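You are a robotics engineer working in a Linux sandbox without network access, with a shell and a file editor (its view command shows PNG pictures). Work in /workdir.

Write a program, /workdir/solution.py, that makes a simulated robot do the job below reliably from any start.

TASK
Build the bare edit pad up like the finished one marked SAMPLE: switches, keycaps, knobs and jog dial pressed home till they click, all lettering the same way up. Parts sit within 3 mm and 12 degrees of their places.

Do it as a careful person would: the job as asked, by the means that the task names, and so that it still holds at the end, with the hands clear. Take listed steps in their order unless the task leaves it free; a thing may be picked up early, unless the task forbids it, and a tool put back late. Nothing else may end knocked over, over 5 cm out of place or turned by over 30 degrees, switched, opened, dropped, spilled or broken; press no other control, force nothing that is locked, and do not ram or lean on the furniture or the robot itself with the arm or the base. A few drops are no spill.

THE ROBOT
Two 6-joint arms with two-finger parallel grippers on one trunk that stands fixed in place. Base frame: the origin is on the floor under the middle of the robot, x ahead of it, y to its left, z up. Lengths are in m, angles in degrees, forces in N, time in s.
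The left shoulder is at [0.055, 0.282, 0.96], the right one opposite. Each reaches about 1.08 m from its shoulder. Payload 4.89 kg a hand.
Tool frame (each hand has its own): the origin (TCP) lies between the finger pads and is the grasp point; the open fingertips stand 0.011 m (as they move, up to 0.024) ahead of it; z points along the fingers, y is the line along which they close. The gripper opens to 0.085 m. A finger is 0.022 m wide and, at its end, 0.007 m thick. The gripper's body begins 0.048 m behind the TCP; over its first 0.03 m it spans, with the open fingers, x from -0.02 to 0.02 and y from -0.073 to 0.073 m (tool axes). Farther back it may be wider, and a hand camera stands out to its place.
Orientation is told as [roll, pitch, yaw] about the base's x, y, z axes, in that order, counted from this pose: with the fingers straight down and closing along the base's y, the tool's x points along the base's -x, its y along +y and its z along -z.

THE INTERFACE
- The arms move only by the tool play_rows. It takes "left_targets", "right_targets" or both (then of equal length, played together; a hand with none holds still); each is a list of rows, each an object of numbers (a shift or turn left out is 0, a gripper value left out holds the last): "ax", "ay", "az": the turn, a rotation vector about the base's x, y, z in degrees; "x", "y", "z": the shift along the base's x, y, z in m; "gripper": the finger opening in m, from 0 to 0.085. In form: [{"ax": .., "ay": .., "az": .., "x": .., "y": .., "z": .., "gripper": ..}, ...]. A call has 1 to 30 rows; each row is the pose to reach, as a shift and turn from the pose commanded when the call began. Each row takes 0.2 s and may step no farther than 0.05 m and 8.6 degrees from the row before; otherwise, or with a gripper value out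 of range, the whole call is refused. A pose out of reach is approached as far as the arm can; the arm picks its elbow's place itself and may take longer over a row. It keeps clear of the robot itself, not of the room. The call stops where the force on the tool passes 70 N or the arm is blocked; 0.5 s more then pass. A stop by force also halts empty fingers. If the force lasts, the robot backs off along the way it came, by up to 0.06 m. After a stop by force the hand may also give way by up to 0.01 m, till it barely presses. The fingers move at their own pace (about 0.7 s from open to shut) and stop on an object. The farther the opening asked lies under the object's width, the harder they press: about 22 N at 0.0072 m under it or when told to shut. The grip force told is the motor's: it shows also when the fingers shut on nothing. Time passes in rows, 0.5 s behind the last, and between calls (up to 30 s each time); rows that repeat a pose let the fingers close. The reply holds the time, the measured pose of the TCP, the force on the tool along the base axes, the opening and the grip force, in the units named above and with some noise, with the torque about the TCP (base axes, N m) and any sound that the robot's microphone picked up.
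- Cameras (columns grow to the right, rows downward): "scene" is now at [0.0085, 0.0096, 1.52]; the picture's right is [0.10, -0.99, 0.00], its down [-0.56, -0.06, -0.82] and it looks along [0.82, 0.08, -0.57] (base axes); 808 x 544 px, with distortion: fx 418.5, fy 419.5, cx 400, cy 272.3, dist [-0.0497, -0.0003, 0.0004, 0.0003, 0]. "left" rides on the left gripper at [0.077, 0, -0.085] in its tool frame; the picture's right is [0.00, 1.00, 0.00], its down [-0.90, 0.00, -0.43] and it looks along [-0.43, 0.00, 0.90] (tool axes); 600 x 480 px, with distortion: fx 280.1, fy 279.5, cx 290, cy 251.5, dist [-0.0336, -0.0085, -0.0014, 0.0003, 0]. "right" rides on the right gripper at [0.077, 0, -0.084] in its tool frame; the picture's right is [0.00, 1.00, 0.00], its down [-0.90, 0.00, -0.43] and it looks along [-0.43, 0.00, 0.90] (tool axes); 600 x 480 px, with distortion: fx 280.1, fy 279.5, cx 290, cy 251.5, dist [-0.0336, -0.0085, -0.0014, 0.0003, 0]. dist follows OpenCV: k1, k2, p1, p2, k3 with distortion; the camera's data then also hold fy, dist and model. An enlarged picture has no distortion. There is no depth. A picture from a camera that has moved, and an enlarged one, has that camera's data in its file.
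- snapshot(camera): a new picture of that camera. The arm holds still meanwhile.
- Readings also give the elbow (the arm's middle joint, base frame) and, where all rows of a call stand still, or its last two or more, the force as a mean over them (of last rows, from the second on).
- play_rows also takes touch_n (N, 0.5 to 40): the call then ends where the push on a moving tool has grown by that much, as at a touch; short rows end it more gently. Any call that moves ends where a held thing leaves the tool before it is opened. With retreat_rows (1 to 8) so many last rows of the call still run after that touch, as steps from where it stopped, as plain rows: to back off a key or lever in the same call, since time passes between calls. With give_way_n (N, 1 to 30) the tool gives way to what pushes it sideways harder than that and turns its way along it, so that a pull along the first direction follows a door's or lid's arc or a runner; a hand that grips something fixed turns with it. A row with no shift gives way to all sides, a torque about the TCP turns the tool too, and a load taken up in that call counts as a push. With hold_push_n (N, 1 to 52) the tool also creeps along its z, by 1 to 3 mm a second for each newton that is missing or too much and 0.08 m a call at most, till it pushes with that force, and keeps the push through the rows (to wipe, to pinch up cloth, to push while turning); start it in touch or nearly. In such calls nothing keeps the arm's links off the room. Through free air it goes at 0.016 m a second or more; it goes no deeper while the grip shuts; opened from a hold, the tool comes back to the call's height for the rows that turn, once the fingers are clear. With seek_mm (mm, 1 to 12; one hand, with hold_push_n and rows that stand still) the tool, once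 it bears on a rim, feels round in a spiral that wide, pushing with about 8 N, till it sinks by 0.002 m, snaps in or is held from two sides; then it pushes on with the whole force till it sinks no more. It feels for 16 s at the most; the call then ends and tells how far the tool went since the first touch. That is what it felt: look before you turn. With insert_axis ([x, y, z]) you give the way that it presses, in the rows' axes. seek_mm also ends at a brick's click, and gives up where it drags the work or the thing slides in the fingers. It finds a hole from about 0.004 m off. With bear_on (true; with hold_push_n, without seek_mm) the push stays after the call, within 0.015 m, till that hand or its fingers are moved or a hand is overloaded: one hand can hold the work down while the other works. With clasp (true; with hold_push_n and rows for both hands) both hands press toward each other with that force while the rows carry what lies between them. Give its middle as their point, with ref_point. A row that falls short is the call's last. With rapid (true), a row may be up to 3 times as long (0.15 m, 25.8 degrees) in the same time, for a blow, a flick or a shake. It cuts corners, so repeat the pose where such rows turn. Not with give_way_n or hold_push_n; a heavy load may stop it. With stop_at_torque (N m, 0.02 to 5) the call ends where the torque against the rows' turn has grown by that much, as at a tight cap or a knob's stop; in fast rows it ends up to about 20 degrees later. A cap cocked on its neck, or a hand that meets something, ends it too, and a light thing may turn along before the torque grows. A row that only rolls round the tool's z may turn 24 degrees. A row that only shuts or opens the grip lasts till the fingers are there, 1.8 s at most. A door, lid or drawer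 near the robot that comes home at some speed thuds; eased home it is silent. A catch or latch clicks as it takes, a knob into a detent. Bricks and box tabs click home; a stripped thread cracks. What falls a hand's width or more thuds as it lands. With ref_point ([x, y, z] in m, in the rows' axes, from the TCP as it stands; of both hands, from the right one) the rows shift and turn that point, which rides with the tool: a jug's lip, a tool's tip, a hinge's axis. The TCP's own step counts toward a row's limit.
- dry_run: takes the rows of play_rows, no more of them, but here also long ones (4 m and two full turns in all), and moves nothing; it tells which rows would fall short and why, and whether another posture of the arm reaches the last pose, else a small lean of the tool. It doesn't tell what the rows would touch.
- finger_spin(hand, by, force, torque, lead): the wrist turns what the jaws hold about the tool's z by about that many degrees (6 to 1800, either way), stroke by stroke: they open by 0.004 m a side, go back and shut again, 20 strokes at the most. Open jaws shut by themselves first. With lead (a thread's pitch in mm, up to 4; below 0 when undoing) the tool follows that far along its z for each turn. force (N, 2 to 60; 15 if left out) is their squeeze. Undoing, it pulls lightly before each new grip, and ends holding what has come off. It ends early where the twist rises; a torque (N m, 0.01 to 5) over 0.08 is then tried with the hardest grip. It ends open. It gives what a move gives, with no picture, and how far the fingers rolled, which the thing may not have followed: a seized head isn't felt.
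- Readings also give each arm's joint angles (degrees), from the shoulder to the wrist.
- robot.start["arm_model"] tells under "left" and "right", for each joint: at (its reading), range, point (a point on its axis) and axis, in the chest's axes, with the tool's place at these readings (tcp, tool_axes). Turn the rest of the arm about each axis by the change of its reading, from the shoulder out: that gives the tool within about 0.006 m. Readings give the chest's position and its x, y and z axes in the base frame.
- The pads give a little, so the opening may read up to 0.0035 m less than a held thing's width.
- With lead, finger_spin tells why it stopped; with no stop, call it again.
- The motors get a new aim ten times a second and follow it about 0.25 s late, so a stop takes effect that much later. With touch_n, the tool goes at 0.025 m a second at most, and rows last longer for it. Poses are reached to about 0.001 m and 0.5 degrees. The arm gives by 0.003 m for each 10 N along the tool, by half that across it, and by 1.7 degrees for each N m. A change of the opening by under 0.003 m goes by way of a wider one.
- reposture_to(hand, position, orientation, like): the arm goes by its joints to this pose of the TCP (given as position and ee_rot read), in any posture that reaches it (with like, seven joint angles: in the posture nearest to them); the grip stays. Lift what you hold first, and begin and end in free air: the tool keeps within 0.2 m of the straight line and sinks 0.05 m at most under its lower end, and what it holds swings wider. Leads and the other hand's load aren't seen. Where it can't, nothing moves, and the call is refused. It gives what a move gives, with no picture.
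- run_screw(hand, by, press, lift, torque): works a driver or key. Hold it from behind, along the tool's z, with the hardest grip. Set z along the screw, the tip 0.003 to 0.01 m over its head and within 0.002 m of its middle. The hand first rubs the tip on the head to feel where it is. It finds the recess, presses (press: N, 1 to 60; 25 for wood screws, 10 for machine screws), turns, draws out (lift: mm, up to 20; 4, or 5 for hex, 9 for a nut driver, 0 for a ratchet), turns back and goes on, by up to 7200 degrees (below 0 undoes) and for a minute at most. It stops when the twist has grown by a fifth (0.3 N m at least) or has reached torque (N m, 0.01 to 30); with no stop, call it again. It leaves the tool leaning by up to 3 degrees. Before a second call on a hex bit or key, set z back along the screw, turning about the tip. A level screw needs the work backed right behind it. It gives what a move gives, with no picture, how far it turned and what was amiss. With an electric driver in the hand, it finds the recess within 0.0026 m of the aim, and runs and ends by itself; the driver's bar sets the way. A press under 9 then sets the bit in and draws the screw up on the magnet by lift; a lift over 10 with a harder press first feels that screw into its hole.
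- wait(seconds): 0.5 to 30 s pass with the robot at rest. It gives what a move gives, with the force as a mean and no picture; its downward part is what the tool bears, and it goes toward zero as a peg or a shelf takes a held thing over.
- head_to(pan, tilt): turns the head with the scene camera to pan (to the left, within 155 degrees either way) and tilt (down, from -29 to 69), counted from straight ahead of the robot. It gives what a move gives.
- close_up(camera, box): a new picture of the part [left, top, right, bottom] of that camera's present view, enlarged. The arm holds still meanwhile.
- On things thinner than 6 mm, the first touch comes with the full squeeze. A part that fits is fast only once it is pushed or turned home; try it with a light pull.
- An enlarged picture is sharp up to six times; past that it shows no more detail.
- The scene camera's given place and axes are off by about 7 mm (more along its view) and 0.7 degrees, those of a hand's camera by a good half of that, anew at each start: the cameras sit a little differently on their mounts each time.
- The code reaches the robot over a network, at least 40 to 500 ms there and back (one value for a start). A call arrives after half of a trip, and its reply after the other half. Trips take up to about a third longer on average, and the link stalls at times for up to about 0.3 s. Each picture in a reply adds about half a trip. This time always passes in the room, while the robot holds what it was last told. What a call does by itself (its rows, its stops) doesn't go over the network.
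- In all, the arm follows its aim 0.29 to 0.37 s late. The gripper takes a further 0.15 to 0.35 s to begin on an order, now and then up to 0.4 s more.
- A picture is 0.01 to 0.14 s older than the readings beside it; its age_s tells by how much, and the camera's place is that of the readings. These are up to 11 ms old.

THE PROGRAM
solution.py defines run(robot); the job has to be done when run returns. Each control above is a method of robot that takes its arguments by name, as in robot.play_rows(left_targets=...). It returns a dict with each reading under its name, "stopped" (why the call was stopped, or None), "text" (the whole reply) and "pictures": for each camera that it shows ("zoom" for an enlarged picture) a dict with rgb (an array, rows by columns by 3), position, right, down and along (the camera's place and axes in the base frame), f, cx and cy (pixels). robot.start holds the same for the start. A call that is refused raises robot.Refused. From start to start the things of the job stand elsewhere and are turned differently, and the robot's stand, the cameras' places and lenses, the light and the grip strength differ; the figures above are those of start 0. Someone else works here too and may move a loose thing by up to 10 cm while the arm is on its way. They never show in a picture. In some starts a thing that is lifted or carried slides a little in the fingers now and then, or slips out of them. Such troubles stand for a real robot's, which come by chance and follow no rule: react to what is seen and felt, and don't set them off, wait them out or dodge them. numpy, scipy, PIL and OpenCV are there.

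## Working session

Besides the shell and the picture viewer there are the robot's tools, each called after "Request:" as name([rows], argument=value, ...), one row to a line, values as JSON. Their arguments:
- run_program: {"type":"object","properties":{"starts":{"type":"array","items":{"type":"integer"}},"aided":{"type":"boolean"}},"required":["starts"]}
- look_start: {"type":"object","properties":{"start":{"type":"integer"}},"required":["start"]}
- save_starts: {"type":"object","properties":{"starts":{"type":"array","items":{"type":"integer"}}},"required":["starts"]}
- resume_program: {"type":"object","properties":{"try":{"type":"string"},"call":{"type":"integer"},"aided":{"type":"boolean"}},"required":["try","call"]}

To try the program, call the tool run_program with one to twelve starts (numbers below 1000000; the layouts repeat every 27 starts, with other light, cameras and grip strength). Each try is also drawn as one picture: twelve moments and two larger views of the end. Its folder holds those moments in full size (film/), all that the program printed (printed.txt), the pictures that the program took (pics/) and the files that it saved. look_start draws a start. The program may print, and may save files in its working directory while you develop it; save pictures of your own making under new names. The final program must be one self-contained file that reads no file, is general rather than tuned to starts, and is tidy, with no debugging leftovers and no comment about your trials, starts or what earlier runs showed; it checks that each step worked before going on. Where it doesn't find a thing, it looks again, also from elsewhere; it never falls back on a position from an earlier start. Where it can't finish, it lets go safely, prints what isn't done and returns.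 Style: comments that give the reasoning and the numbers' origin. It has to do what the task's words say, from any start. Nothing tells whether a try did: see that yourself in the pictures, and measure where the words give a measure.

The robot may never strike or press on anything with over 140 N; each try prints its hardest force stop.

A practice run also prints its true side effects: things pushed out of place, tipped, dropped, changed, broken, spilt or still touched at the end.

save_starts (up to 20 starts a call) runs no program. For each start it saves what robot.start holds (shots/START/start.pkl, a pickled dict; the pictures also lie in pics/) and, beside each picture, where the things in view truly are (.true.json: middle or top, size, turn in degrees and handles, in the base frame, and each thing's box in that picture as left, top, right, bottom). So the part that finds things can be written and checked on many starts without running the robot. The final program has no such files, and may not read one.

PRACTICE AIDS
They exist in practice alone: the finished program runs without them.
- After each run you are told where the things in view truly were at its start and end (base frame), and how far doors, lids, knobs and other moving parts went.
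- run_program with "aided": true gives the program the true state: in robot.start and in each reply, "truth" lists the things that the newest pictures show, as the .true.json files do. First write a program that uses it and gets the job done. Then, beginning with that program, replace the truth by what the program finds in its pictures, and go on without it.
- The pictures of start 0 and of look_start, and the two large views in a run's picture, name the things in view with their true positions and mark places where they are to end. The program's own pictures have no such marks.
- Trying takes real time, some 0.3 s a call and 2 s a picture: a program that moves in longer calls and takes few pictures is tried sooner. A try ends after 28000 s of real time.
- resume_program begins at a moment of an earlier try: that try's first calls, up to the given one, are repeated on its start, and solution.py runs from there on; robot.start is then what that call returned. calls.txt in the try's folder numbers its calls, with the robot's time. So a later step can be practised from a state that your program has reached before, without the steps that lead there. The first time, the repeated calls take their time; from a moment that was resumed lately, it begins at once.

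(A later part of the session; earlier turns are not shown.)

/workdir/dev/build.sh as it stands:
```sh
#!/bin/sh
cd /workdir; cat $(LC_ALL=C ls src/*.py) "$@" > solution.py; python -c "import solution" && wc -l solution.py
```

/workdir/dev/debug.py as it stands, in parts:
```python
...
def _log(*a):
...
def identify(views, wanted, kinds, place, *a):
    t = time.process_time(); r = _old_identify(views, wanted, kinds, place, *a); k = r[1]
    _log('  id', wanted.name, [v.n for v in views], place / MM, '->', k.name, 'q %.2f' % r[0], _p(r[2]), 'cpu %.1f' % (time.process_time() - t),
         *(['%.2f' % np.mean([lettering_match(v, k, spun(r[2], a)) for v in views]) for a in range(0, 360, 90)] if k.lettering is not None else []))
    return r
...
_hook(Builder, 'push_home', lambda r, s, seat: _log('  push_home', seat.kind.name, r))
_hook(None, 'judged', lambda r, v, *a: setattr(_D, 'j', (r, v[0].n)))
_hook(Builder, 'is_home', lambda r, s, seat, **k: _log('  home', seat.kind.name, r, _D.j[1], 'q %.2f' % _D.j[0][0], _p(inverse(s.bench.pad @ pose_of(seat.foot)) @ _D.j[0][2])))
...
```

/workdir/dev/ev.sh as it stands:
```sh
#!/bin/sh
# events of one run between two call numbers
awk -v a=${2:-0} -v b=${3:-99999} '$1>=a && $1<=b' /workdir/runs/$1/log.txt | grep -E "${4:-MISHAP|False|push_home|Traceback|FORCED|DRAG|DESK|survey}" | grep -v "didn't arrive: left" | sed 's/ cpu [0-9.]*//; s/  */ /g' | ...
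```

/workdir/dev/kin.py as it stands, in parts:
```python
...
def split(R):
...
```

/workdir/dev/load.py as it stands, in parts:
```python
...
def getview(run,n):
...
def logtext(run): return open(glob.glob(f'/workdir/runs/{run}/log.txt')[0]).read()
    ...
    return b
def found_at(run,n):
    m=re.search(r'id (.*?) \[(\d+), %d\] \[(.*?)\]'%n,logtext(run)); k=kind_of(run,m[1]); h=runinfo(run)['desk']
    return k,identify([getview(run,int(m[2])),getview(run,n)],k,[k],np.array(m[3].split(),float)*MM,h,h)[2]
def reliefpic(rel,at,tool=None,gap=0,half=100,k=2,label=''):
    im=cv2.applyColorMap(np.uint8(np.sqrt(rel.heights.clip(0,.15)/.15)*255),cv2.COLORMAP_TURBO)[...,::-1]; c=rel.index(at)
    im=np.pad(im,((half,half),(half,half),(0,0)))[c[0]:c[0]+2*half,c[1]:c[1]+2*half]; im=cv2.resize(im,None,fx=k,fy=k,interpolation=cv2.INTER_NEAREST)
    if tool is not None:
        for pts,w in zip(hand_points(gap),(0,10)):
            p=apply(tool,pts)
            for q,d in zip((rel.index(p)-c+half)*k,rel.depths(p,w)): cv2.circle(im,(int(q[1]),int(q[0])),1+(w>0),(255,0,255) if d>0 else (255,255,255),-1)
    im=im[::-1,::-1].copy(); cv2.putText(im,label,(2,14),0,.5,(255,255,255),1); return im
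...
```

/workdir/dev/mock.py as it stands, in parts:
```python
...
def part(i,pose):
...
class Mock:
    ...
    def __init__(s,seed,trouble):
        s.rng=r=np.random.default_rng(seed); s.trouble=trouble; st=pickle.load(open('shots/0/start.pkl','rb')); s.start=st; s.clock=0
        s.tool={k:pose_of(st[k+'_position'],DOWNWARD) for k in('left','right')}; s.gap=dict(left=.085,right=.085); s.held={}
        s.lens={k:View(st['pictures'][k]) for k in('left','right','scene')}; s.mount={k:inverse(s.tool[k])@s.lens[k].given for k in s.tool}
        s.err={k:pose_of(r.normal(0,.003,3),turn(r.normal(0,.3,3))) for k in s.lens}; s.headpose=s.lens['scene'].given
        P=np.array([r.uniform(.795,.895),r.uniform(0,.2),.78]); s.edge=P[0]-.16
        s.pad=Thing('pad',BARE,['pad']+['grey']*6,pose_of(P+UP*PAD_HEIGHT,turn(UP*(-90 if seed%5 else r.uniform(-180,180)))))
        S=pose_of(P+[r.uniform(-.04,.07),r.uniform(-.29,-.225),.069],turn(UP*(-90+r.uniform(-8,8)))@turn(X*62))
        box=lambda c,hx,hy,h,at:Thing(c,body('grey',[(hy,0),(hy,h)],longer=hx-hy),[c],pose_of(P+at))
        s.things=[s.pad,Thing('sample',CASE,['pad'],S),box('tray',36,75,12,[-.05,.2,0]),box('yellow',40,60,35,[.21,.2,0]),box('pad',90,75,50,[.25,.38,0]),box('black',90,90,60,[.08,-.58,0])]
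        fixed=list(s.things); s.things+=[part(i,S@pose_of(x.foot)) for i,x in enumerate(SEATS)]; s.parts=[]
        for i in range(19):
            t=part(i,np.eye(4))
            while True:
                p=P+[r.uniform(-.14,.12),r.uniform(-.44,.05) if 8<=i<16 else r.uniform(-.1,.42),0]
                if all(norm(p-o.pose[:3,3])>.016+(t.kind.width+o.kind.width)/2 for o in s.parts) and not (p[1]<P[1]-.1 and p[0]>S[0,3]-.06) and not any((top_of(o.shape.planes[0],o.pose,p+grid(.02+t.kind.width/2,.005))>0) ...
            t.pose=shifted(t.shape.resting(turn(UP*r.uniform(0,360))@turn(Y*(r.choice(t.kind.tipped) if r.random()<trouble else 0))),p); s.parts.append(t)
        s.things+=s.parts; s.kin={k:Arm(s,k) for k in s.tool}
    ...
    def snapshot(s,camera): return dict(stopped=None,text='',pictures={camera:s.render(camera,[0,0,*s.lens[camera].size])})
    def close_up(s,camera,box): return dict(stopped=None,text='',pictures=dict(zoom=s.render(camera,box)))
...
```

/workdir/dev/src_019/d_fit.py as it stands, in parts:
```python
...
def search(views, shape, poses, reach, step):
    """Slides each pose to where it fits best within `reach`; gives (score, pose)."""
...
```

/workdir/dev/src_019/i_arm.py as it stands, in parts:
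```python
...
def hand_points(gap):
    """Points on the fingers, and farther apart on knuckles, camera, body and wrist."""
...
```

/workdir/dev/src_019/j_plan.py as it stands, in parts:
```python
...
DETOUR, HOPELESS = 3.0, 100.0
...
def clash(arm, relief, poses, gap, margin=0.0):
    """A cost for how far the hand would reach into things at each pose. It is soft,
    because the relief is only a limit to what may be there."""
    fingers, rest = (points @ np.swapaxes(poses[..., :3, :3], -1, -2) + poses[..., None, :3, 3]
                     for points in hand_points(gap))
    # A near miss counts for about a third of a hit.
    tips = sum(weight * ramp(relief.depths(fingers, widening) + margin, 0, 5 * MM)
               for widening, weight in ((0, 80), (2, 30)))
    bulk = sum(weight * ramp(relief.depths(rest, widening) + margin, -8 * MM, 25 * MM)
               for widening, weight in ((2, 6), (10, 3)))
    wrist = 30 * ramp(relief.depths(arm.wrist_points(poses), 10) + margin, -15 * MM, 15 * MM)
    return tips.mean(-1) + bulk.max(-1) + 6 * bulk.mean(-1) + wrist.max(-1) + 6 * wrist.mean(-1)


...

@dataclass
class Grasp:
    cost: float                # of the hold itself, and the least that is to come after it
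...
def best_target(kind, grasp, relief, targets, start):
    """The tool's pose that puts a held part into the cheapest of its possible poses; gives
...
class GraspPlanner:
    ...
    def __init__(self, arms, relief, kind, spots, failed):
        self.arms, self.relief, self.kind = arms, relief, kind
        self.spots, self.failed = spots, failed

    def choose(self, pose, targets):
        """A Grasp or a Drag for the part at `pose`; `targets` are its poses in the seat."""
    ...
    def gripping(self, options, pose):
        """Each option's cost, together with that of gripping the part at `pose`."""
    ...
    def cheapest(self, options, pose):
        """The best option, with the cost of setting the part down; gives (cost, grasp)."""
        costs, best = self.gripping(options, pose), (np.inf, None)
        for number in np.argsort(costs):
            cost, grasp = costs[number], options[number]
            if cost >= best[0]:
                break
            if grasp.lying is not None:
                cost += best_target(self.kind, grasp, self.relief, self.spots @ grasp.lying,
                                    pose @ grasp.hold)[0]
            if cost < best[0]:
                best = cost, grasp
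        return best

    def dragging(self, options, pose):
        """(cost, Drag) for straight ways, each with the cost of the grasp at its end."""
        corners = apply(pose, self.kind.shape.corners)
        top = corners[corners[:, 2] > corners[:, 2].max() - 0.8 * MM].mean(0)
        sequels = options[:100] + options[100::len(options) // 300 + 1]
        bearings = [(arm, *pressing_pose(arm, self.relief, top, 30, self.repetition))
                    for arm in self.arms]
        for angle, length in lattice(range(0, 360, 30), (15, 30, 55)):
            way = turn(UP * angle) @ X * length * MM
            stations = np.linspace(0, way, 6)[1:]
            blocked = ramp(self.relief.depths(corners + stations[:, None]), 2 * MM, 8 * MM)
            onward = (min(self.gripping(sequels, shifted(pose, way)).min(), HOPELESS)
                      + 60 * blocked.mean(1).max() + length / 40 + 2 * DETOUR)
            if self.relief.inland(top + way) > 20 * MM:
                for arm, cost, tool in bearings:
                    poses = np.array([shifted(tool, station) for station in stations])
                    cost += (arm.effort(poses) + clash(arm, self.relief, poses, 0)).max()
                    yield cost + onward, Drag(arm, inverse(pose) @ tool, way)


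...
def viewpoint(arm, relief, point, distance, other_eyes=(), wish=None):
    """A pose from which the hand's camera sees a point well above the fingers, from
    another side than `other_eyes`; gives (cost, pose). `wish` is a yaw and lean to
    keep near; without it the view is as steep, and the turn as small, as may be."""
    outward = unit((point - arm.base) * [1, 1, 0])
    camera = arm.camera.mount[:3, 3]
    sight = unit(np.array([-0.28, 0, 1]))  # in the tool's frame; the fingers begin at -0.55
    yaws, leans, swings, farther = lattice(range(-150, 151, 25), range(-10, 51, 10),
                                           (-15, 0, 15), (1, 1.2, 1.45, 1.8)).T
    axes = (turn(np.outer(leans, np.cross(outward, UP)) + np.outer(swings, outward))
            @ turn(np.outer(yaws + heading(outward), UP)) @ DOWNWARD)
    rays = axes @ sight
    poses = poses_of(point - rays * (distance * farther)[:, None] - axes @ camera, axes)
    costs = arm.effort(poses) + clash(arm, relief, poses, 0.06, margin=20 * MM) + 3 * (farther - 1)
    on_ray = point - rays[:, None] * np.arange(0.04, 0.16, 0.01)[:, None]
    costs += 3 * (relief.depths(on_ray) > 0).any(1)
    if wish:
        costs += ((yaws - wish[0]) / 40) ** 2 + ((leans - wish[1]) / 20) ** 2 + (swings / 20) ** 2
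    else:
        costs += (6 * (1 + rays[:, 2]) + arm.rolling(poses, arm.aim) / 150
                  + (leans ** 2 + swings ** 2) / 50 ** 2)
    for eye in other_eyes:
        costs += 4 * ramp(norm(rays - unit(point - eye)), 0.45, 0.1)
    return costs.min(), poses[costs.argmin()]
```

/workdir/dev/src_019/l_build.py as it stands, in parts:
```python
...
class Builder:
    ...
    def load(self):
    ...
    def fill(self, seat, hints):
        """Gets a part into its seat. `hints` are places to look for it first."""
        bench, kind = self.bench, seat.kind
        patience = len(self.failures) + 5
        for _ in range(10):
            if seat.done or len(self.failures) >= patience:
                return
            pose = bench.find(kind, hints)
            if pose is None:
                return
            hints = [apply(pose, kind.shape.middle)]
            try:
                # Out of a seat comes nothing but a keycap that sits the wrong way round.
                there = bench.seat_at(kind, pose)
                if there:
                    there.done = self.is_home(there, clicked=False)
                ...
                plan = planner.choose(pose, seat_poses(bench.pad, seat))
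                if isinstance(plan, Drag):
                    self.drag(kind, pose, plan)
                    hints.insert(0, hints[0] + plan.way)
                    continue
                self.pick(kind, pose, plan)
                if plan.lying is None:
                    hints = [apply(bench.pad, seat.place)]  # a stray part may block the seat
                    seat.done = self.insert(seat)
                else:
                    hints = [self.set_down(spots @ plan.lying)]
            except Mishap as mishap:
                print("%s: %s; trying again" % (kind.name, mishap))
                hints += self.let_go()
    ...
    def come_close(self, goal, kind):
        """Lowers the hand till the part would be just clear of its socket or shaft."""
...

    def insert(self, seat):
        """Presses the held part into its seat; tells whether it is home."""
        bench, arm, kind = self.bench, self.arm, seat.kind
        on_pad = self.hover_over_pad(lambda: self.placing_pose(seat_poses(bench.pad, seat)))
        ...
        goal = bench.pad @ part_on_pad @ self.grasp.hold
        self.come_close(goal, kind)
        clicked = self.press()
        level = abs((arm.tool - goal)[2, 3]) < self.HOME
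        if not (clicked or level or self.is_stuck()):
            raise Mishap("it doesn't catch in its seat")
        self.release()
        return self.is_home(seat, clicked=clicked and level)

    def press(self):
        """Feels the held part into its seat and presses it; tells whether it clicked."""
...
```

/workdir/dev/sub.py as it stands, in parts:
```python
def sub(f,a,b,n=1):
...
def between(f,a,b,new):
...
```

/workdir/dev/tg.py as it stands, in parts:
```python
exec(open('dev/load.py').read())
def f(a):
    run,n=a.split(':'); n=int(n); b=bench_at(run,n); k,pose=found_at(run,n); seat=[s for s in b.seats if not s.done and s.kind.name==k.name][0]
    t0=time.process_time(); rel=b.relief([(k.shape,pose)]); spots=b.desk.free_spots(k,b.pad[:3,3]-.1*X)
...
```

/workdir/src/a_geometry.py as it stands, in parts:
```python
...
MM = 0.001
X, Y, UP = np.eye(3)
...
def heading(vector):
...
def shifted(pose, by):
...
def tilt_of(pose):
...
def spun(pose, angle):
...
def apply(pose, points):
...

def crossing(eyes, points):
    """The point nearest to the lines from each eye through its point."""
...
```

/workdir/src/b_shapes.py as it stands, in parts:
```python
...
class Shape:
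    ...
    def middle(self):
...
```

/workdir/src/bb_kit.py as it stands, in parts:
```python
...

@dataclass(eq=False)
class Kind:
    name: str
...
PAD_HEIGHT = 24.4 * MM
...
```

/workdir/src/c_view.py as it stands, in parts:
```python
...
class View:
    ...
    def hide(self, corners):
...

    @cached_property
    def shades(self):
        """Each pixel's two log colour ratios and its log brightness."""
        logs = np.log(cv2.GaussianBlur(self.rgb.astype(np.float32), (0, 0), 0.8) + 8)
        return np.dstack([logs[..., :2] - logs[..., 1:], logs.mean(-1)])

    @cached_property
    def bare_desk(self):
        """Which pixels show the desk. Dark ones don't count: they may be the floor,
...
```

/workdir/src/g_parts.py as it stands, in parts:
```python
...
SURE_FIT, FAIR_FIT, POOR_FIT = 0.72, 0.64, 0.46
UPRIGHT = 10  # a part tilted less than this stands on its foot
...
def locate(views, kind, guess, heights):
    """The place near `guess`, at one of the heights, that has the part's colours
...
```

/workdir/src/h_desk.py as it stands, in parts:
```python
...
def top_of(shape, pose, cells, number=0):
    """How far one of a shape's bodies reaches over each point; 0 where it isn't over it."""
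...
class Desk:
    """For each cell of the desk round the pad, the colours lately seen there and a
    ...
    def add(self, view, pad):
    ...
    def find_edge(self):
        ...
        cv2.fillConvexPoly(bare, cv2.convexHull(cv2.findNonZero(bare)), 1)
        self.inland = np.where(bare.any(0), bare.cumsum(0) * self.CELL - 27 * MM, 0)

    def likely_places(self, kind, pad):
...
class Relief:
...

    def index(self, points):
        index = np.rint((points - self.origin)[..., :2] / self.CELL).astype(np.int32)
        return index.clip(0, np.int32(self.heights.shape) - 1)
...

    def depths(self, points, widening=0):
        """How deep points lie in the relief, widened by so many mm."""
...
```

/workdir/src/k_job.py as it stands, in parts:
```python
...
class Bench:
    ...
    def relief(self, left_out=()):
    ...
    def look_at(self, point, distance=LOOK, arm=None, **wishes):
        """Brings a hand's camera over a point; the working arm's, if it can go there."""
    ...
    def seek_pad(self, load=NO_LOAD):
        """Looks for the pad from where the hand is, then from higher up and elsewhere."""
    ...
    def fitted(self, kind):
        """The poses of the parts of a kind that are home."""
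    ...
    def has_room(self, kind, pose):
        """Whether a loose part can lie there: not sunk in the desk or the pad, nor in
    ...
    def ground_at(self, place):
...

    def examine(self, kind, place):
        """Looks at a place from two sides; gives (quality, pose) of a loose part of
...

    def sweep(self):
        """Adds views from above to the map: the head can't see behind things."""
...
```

View /workdir/start0/pics/000_scene.png

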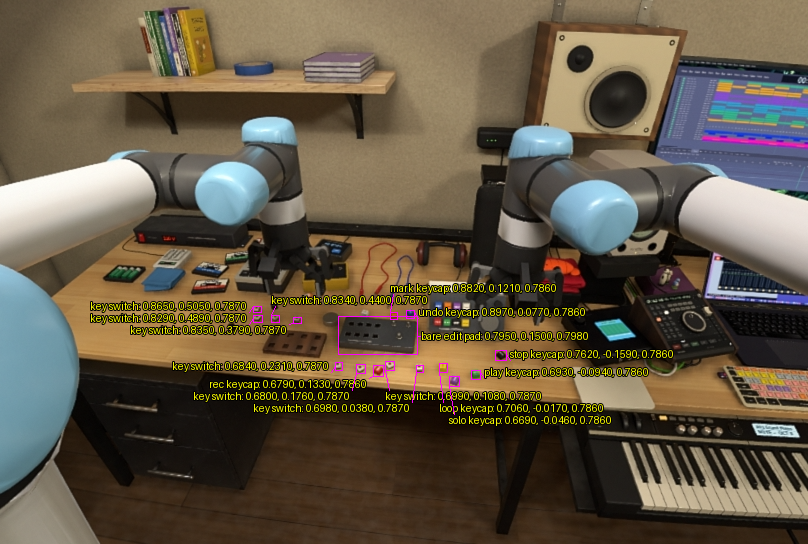

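```bash
cd /workdir && dev/ev.sh 019_start20 1250 2700 "nothing knob| id knob|FORCED|survey|SEAT" 110 | awk 'NR<12 || /\[ ?8[12][0-9]\.[0-9]? +[123][0-9]\./ || /SEAT|survey/' | head -50
```

```text
1254 1756 id knob [1250, 1254] [784.3 131.1 824.4] -> knob q 0.57 [777.6 135.4 828.1] yaw 84.9 tilt 120.0
1254 1756 nothing knob [784.3 129.6 788.2]
1262 1768 id knob [1258, 1262] [788.8 165.6 815.4] -> black keycap q 0.40 [782.4 171.7 789.1] yaw 175.8 tilt 9
1262 1768 nothing knob [793.3 162.6 788.2]
1270 1779 id knob [1266, 1270] [827.8 176.1 812.4] -> black keycap q 0.44 [817.9 175.4 789.1] yaw -178.7 tilt 
1270 1779 nothing knob [829.3 168.6 788.2]
1278 1795 id knob [1274, 1278] [ 946.3 -255.9 830.4] -> black keycap q 0.46 [ 950.6 -249. 789.1] yaw 85.9 tilt
1278 1795 nothing knob [ 946.3 -263.4 788.2]
1286 1813 id knob [1282, 1286] [ 577.3 -413.4 833.4] -> knob q 0.39 [ 576.2 -430.2 835.2] yaw -63.3 tilt 114.3
1286 1813 nothing knob [ 598.3 -434.4 788.2]
1294 1827 id knob [1290, 1294] [827.8 116.1 812.4] -> purple keycap q 0.40 [812. 117.7 789.1] yaw 179.9 tilt 9
1322 1863 id knob [1318, 1322] [809.8 42.6 824.4] -> knob q 0.29 [816.7 38.4 828.8] yaw -64.2 tilt 120.0
1322 1863 nothing knob [823.3 27.6 788.2]
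1397 1978 survey
1463 2092 id knob [1459, 1463] [802.6 39.6 833.4] -> knob q 0.25 [815.6 38. 789.5] yaw -126.3 tilt 90.0
1603 2312 survey
1806 2628 survey
1842 2682 id knob [1838, 1842] [818.6 17. 797.4] -> knob q 0.62 [823.9 25.9 813.5] yaw 165.1 tilt 26.8
1842 2682 nothing knob [820.1 27.5 788.2]
1887 2745 survey
2023 2962 SEAT 17 knob False
2052 3001 SEAT 18 jog dial True
2212 3208 SEAT 14 black keycap True
2266 3281 SEAT 15 yellow keycap True
2274 3290 nothing knob [823.1 25.3 804.6]
2320 3366 survey
2328 3386 nothing knob [823.1 25.3 804.6]
2405 3512 survey
2444 3575 nothing knob [823.1 25.3 804.6]
2500 3665 id knob [2496, 2500] [806.8 36.5 821.4] -> knob q 0.42 [812.4 32.6 814.9] yaw 158.7 tilt 90.0
2500 3665 nothing knob [826.3 27.5 788.2]
2540 3730 SEAT 17 knob False
2581 3769 nothing knob [823.2 25.7 804.6]
2683 3928 survey
```

```bash
cd /workdir && export OMP_NUM_THREADS=1 && cat > /tmp/e.py <<'E'
exec(open('/workdir/dev/sub.py').read())
between('k_job.py','    def examine(self','    def sweep(self','''    def examine(self, kind, guess):
        """Looks at a place from two sides; gives (quality, pose) of a loose part of
        this kind there."""
        views, heights = [], self.desk.height + kind.shape.middle[2] + np.arange(0, 46, 3) * MM
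        place = guess = np.r_[guess[:2], self.ground_at(guess) + kind.shape.middle[2]]
        for _ in range(2):
            camera = self.look_at(place, other_eyes=[view.eye for view in views],
                                  arm=self.arm if views else None)
            self.desk.add(camera.snapshot(), self.pad)
            views.append(camera.close_up(place, 0.07 + 1.6 * kind.width))
            for home in self.fitted(kind):
                views[-1].hide(apply(home, kind.shape.corners))
            score, place = locate(views, kind, place, heights if views[1:] else [place[2]])
            if score < 0.12:
                return 0, None
        quality, pose = self.recognise(views, kind, place)
        if pose is None and self.ground_at(guess) > self.desk.height:
            # On the dark pad, the colours may have led to a shadow beside the part.
            quality, pose = self.recognise(views, kind, guess + UP * kind.stroke / 2)
        if pose is not None and pose[2, 3] > self.desk.height + PAD_HEIGHT / 2:
            self.seek_pad()  # so high up, it may be a fitted part on a pad that has been moved
            if not self.has_room(kind, pose):
                return 0, None
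        return quality, pose

    def recognise(self, views, kind, place):
        """Nothing but parts gets onto the pad, so a weaker fit will do there."""
        ground = self.ground_at(place)
        quality, seen, pose = identify(views, kind, {seat.kind for seat in self.seats}, place,
                                       ground, self.has_room)
        quality += 0.05 * (ground > self.desk.height)
        if seen is not kind or quality < FAIR_FIT:
            return 0, None
        if kind.grip_step < 90 and tilt_of(pose) > UPRIGHT:
            pose = spun(pose, heading(pose[2, :2]))  # a round part: so that its y is level
        return quality, pose

''')
sub('h_desk.py','''        self.inland = np.where(bare.any(0), bare.cumsum(0) * self.CELL - 27 * MM, 0)
''','''        middle = np.concatenate(np.array_split(np.flatnonzero(bare.any(0)), 5)[1:-1])
        edge = np.polyfit(middle, bare.argmax(0)[middle], 1)
        rows, columns = np.indices(bare.shape)
        self.inland = (rows + 1 - np.polyval(edge, columns)) * self.CELL - 27 * MM
''')
sub('h_desk.py','''    def index(self, points):
''','''    @cached_property
    def unknown(self):
        """Stretches over which no free air has been seen. Things there may be of any height."""
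        unknown = np.uint8(self.heights == np.float32(Desk.LEVELS[-1]))
        return cv2.dilate(cv2.erode(unknown, np.ones((25, 25))), np.ones((45, 45))) > 0

    def index(self, points):
''')
between('h_desk.py','    def depths(self',None,'''    def read(self, layer, points):
        index = self.index(points)
        return layer[index[..., 0], index[..., 1]]

    def depths(self, points, widening=0):
        """How deep points lie in the relief, widened by so many mm."""
        return self.origin[2] + self.read(self.widened[widening], points) - points[..., 2]


''')
sub('j_plan.py','''    fingers, rest = (points @ np.swapaxes(poses[..., :3, :3], -1, -2) + poses[..., None, :3, 3]
                     for points in hand_points(gap))
''','''    fingers, rest = (apply_each(poses, points) for points in hand_points(gap))
''')
sub('a_geometry.py','''def crossing(''','''def apply_each(poses, points):
    return points @ np.swapaxes(poses[..., :3, :3], -1, -2) + poses[..., None, :3, 3]


def crossing(''')
sub('j_plan.py','''    costs += 3 * (relief.depths(on_ray) > 0).any(1)
''','''    costs += 3 * (relief.depths(on_ray) > 0).any(1)
    costs[relief.read(relief.unknown, apply_each(poses, hand_points(0.06)[1])).any(1)] = np.inf
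''')
# like with like for drags
sub('j_plan.py','''@dataclass
class Grasp:''','''@dataclass(eq=False)
class Grasp:''')
sub('j_plan.py','''        self.spots, self.failed = spots, failed
''','''        self.spots, self.failed = spots, failed
        self.setting_down = {}  # its cost for each grasp, worked out when needed
''')
sub('j_plan.py','''            if grasp.lying is not None:
                cost += best_target(self.kind, grasp, self.relief, self.spots @ grasp.lying,
                                    pose @ grasp.hold)[0]
            if cost < best[0]:''','''            if grasp.lying is not None and grasp not in self.setting_down:
                self.setting_down[grasp], _ = best_target(
                    self.kind, grasp, self.relief, self.spots @ grasp.lying, pose @ grasp.hold)
            cost += self.setting_down.get(grasp, 0)
            if cost < best[0]:''')
sub('j_plan.py','''            onward = (min(self.gripping(sequels, shifted(pose, way)).min(), HOPELESS)''','''            onward = (min(self.cheapest(sequels, shifted(pose, way))[0], HOPELESS)''')
sub('l_build.py','''        patience = len(self.failures) + 5
        for _ in range(10):
            if seat.done or len(self.failures) >= patience:
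                return
''','''        patience, presses = len(self.failures) + 5, 0
        for _ in range(10):
            # Each press in vain nudges the pad, so only a few are tried.
            if seat.done or len(self.failures) >= patience or presses >= 3:
                return
''')
sub('l_build.py','''                    seat.done = self.insert(seat)
''','''                    goal = self.line_up(seat)
                    presses += 1
                    seat.done = self.insert(seat, goal)
''')
sub('l_build.py','''    def insert(self, seat):
        """Presses the held part into its seat; tells whether it is home."""
''','''    def line_up(self, seat):
        """Brings the held part just over its seat; gives the tool's pose with the part home."""
''')
sub('l_build.py','''        self.come_close(goal, kind)
        clicked = self.press()
        level = abs((arm.tool - goal)[2, 3]) < self.HOME
''','''        self.come_close(goal, kind)
        return goal

    def insert(self, seat, goal):
        """Presses the held part into its seat; tells whether it is home."""
        clicked = self.press()
        level = abs((self.arm.tool - goal)[2, 3]) < self.HOME
''')
sub('dev/mock.py','top_of(o.shape.planes[0],','top_of(o.shape,',0)
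sub('dev/debug.py','''k = r[1]
''','''k = r[1]
    if k is None: _log('  id', wanted.name, [v.n for v in views], place / MM, '-> none q 0.00'); return r
''')
between('dev/load.py','def found_at','def reliefpic','''def found_at(run,n,b):
    m=re.search(r'id (.*?) \\[(\\d+), %d\\] \\[(.*?)\\]'%n,logtext(run)); k=[s.kind for s in b.seats if s.kind.name==m[1]][0]
    return k,b.recognise([getview(run,int(m[2])),getview(run,n)],k,np.array(m[3].split(),float)*MM)[1]
''')
sub('dev/tg.py','found_at(run,n)','found_at(run,n,b)')
E
python /tmp/e.py && dev/build.sh dev/debug.py && dev/ev.sh 019_start26 600 760 "id |grasp" 170 | head; grep -h DRAG runs/01[689]*/log.txt | wc -l; for r in runs/01[689]*; do grep -B3 DRAG $r/log.txt | grep " id " | head -3 | awk -v r=${r#runs/} '{printf "%s:%s ", r, $1}'; done
```

```text
2246 solution.py
 602 1087 id blue keycap [598, 602] [810.8 142.8 788.8] -> blue keycap q 0.98 [810.9 142.9 780.2] yaw -149.7 tilt 0.0 0.97 0.11 0.90 0.11
 602 1087 grasp blue keycap left cost 0.1 seat slant 0 lean 0 tip [ 0. -0. 1.5] stretch 0.695 roll 41 clash 0.0
 637 1147 id orange keycap [633, 637] [ 824. -278.1 788.8] -> orange keycap q 0.98 [ 824.6 -277.8 780.2] yaw 133.9 tilt 0.0 0.89 0.04 0.75 0.06
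 637 1147 grasp orange keycap right DRAG [-13. -7.5 0. ] slant 0 lean 0 tip [ 0. 0. 11.4] stretch 0.673 roll 44 clash 0.0
 654 1185 id orange keycap [650, 654] [ 811.6 -285.3 785.8] -> orange keycap q 0.90 [ 811.8 -285.3 780.2] yaw 133.1 tilt 0.0 0.92 0.04 0.77 0.04
 654 1185 grasp orange keycap right DRAG [13. 7.5 0. ] slant 0 lean 0 tip [ 0. 0. 11.4] stretch 0.659 roll -15 clash 0.0
 671 1216 id orange keycap [667, 671] [ 823.3 -279.3 785.8] -> orange keycap q 1.00 [ 824. -278.6 780.2] yaw 133.0 tilt 0.0 0.93 0.05 0.77 0.05
 671 1216 grasp orange keycap right DRAG [ 7.5 -13. 0. ] slant 5 lean 5 tip [-6.8 -7.3 12.2] stretch 0.659 roll -1 clash 0.0
 687 1246 id orange keycap [683, 687] [ 831.5 -291.6 785.8] -> orange keycap q 0.97 [ 831.3 -292.1 780.2] yaw 133.2 tilt 0.0 0.92 0.04 0.77 0.05
 687 1246 grasp orange keycap right DRAG [ 7.5 -13. 0. ] slant 5 lean 5 tip [-0.3 10. 12.2] stretch 0.689 roll 45 clash 0.0
25
018_start119:436 018_start119:452 018_start119:856 018_start13:816 018_start13:999 018_start15:406 018_start15:415 018_start15:603 019_start14:592 019_start18:1071 019_start18:1269 019_start18:1285 019_start20:553 019_start20:561 019_start20:918 019_start26:637 019_start26:654 019_start26:671 
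```

```bash
cd /workdir && export OMP_NUM_THREADS=1 && time python dev/tg.py 019_start26:637 019_start26:671 019_start20:553 019_start20:918 019_start18:1071 019_start14:592
```

```text
start26:637 DESK slant 15 clash 0.0 right cost 10.2 [-1.55  0.    4.64] cpu 1.5
start18:1071 DESK slant 0 clash 3.5 right cost 3.1 [-2.   0.   1.8] cpu 0.6
start26:671 DESK slant 15 clash 0.0 right cost 10.2 [-1.55  0.    4.64] cpu 1.6
start20:918 DRAG [ -0. -15.   0.] slant 15 clash 0.0 right  [ 9.58  1.23 13.89] cpu 0.7
start14:592 DESK slant 0 clash 0.0 right cost 3.0 [0.  0.  1.8] cpu 0.3multiprocessing.pool.RemoteTraceback: 
"""
Traceback (most recent call last):
  File "/workdir/dev/tg.py", line 4, in f
    t0=time.process_time(); rel=b.relief([(k.shape,pose)]); spots=b.desk.free_spots(k,b.pad[:3,3]-.1*X)
                                ~~~~~~~~^^^^^^^^^^^^^^^^^^
  File "/workdir/src/k_job.py", line 127, in relief
    return Relief(self.desk, known, left_out)
  File "/workdir/src/h_desk.py", line 107, in __init__
    outline = cv2.convexHull(self.index(apply(pose, shape.corners))[:, ::-1].copy())
                                        ~~~~~^^^^^^^^^^^^^^^^^^^^^
  File "/workdir/src/a_geometry.py", line 73, in apply
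    return np.asarray(points) @ pose[:3, :3].T + pose[:3, 3]
                                ~~~~^^^^^^^^
TypeError: 'NoneType' object is not subscriptable
"""

The above exception was the direct cause of the following exception:

Traceback (most recent call last):
  File "/workdir/dev/tg.py", line 9, in <module>
    sheet([np.hstack(r) for r in pmap(f,sys.argv[1:])],2)
                                 ~~~~^^^^^^^^^^^^^^^^
  File "<string>", line 62, in pmap
TypeError: 'NoneType' object is not subscriptable

real	0m55.282s
user	1m30.425s
sys	0m4.192s
```

```bash
cd /workdir && dev/ev.sh 019_start20 540 600 "id |grasp|FORCED|truth|MISHAP" 170 | head -14;  dev/ev.sh 019_start26 700 800 "id |grasp|FORCED|MISHAP|set down" 170 | head -14
```

```text
 553 739 id switch [549, 553] [699.3 -0.6 787.6] -> red keycap q 0.97 [700.8 -3. 780.2] yaw 44.3 tilt 0.0 0.93 0.27 0.68 0.30
 561 749 id switch [557, 561] [864.3 74.4 787.6] -> switch q 0.79 [863.6 66.1 788. ] yaw 72.6 tilt 90.0
 561 749 grasp switch left DRAG [15. 26. 0.] slant 0 lean 90 tip [-7.8 -0. 7.6] stretch 0.774 roll -61 clash 0.3
 572 776 truth key switch [881. 100. 788.] -108.0 90
 577 779 id switch [573, 577] [880.8 97.6 793.6] -> switch q 0.81 [878.7 92.4 788. ] yaw 72.3 tilt 90.0
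 577 779 grasp switch left cost 6.7 DESK tilt 22 slant 35 lean 55 tip [-0. 0. 5.2] stretch 0.779 roll -108 clash 0.0
 591 804 truth key switch [900. 139. 788.] -119.0 0
 596 807 id switch [592, 596] [898.5 137.5 787.6] -> switch q 0.76 [899.4 138.4 780.2] yaw 60.1 tilt 0.0
 596 807 grasp switch left cost 0.0 seat slant 0 lean 0 tip [-0. -0. 6.4] stretch 0.781 roll -20 clash 0.0
 703 1276 id orange keycap [699, 703] [ 837.3 -305. 785.8] -> orange keycap q 0.97 [ 838. -304.4 780.2] yaw 134.1 tilt 0.0 0.91 0.03 0.76 0.05
 703 1276 grasp orange keycap right DRAG [ 7.5 13. 0. ] slant 5 lean 5 tip [-2.4 -9.7 12.2] stretch 0.669 roll 32 clash 0.0
 719 1307 id purple keycap [715, 719] [810.5 -92.1 788.8] -> purple keycap q 1.01 [811. -91.3 780.2] yaw -168.1 tilt 0.0 0.91 0.12 0.79 0.11
 719 1307 grasp purple keycap left cost 0.9 seat slant 3 lean 3 tip [0. 0. 2.1] stretch 0.793 roll -53 clash 0.0
 753 1372 id white keycap [749, 753] [1022. 269.4 791.8] -> white keycap q 0.51 [1022.8 271.4 791.5] yaw -161.0 tilt 180.0 0.03 0.18 0.03 0.22
 761 1387 id white keycap [757, 761] [1034. 336.9 788.8] -> white keycap q 0.55 [1041.1 338.2 791. ] yaw 91.7 tilt 96.4 -0.02 0.01 -0.02 0.00
 769 1402 id white keycap [765, 769] [965. -26.1 791.8] -> white keycap q 0.94 [966.1 -25.8 780.2] yaw -128.3 tilt 0.0 0.95 0.13 0.85 0.16
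 769 1402 grasp white keycap left cost 18.3 DESK tilt 0 slant 40 lean 40 tip [0. 2.9 8.6] stretch 0.757 roll 161 clash 0.0
 782 1434 set down [930.1 405.6 785.5]
 790 1442 id white keycap [786, 790] [928.6 405.6 785.8] -> white keycap q 0.93 [929.9 405.4 780.2] yaw -119.8 tilt 0.0 0.94 0.11 0.83 0.12
 790 1442 grasp white keycap left cost 3.5 seat slant 6 lean 6 tip [ 0. -0. 2.6] stretch 0.780 roll 51 clash 0.0
```

```bash
cd /workdir && export OMP_NUM_THREADS=1 && (timeout 560 python dev/mock.py 1 0.0 > /tmp/m1.txt 2>&1 & timeout 560 python dev/mock.py 2 0.15 > /tmp/m2.txt 2>&1; wait); tail -5 /tmp/m1.txt /tmp/m2.txt; grep -cE "MISHAP" /tmp/mock[12]/log.txt; grep -E "MISHAP|MOCK" /tmp/mock[12]/log.txt | cut -c1-120 | uniq | head -30
```

```text
/tmp/mock1/log.txt:1
/tmp/mock2/log.txt:1
/tmp/mock1/log.txt: 447   397 MISHAP it has slid in the fingers
/tmp/mock2/log.txt:  71    66 MOCK drop switch [722.5 -35.6 786.4] yaw -107.3 tilt 77.0
/tmp/mock2/log.txt:  71    66 MISHAP the arm didn't arrive: left the tool
/tmp/mock2/log.txt: 482   440 MOCK moved pad
/tmp/mock2/log.txt: 573   529 MOCK hits red keycap -2.1
/tmp/mock2/log.txt: 573   529 MOCK hits red keycap -4.1tail: option used in invalid context -- 5
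```

```bash
cd /workdir; for k in 1 2; do tail -n 3 /tmp/m$k.txt; tail -n 2 /tmp/mock$k/log.txt | cut -c1-150; done; awk '$1>=560 && $1<=580' /tmp/mock2/log.txt | cut -c1-170;  awk '$1>=440 && $1<=448' /tmp/mock1/log.txt | cut -c1-170
```

```text
TypeError: <lambda>() got an unexpected keyword argument 'doubt'

mock 1 seated 18 cap yaws [0, 0, 0, 0, 0, 0, 0, 0] clock 544

 614   544 END pad [815.4  52.5 804.4] yaw -90.0 tilt 0.0 real 145 cpu 139
The pad is built up.
mock 2 seated 19 cap yaws [0, 0, 0, 0, 0, 0, 0, 0] clock 799
 860   794   home jog dial True 860 q 0.75 [ 0.1 -0.   0. ] yaw -2.5 tilt 0.0
 862   799 END pad [842.8  51.9 804.4] yaw -87.0 tilt 0.0 real 210 cpu 204
 567   521   id red keycap [563, 567] [ 748.6 -126.1  785.6] -> red keycap q 0.97 [ 748.5 -126.7  791.3] yaw -172.3 tilt 180.0 cpu 0.9 0.12 0.08 0.08 0.12
 567   521   grasp red keycap right DRAG [-30.   0.   0.] slant 5 lean 175 tip [ 7.9 -6.  -0.9] stretch 0.657 roll 32 clash 0.1 cpu 0.9
 572   529     settle [ 0. -0.  0.] -> [ 0. -0.  0.] 0 rot [-0.1 -0.1  0. ]
 573   529 MOCK hits red keycap -2.1
 573   529 MOCK hits red keycap -4.1
 441   390   picked green keycap gap 17.8
 444   396     pad 444 True 0.76 moved [-0.  0.  0.] -0.06 cpu 0.8
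 445   397     settle [0. 0. 0.] -> [0. 0. 0.] 0 rot [-0. -0.  0.]
 447   397 MISHAP it has slid in the fingers
 447   397     held green keycap 447 0.53 0.53 [0. 0. 0.] gap 17.8
```

```bash
cd /workdir; sed -i "s/_hook(None, 'judged', lambda r, v, \*a:/_hook(None, 'judged', lambda r, v, *a, **k:/" dev/debug.py; dev/build.sh dev/debug.py; grep -h "MISHAP" runs/01[5689]*/log.txt | sed 's/^.*MISHAP//' | cut -c1-60 | sort | uniq -c | sort -rn; grep -A1 "has slid" runs/01[5689]*/log.txt | cut -c1-140; grep -h "  held" runs/01[689]*/log.txt | awk '{for(i=1;i<=NF;i++) if ($i ~ /^0\.[0-9][0-9]$/) {print $4, int($i*10)/10; break}}' | sort | uniq -c | awk '{printf "%s:%s=%s ", $2,$3,$1}'
```

```text
2246 solution.py
     79  the fingers met something
     67  the arm didn't arrive: left the tool
     29  it is out of reach
     14  it is no longer where it was
     12  the hand was stopped on its way down
     10  the fingers didn't close on its sides
      4  it has slid in the fingers
      2  it slipped as it was lifted
      2  it doesn't catch in its seat
      1  the sample can't be read
      1  the arm didn't arrive: stopped in row 8 (right hand): the h
      1  the arm didn't arrive: stopped in row 8 (left hand): the he
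      1  the arm didn't arrive: stopped in row 6 (left hand): the he
      1  the arm didn't arrive: stopped in row 3 (left hand): the he
      1  the arm didn't arrive: stopped in row 2 (left hand): the he
      1  the arm didn't arrive: stopped in row 1 (left hand): the he
      1  it met something over its place
runs/015_start10/log.txt: 830  1024 MISHAP it has slid in the fingers
runs/015_start10/log.txt- 830  1024     held yellow keycap 830 0.45 0.45 [0. 0. 0.] gap 17.6
--
runs/016_start113/log.txt: 531   794 MISHAP it has slid in the fingers
runs/016_start113/log.txt- 531   794     held white keycap 531 0.27 0.27 [0. 0. 0.] gap 17.4
--
runs/016_start114/log.txt: 419   654 MISHAP it has slid in the fingers
runs/016_start114/log.txt- 419   654     held blue keycap 419 0.24 0.24 [0. 0. 0.] gap 17.7
--
runs/019_start22/log.txt: 634   920 MISHAP it has slid in the fingers
runs/019_start22/log.txt- 634   920     held purple keycap 634 0.18 0.18 [0. 0. 0.] gap 17.5
black:0.2=1 black:0.3=2 black:0.4=3 black:0.5=9 black:0.6=6 blue:0.1=2 blue:0.2=3 blue:0.3=4 blue:0.4=4 blue:0.5=19 blue:0.6=22 blue:0.7=2 blue:0.8=1 green:0.2=1 green:0.4=4 green:0.5=7 green:0.6=8 green:0.7=2 jog:0.4=1 jog:0.5=1 jog:0.6=2 jog:0.7=7 jog:0.8=9 jog:0.9=1 knob:0.4=1 knob:0.5=5 knob:0.6=12 knob:0.7=22 knob:0.8=3 orange:0.2=1 orange:0.4=7 orange:0.5=6 orange:0.6=7 orange:0.7=1 purple:0.1=1 purple:0.2=1 purple:0.3=1 purple:0.4=2 purple:0.5=7 purple:0.6=10 purple:0.7=1 red:0.1=1 red:0.2=1 red:0.3=4 red:0.4=5 red:0.5=3 red:0.6=8 red:0.7=1 switch:0.3=2 switch:0.4=2 switch:0.5=16 switch:0.6=37 switch:0.7=64 switch:0.8=45 switch:0.9=2 white:0.2=1 white:0.3=1 white:0.4=4 white:0.5=12 white:0.6=5 yellow:0.2=1 yellow:0.3=1 yellow:0.4=4 yellow:0.5=6 yellow:0.6=7 yellow:0.7=1 
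```

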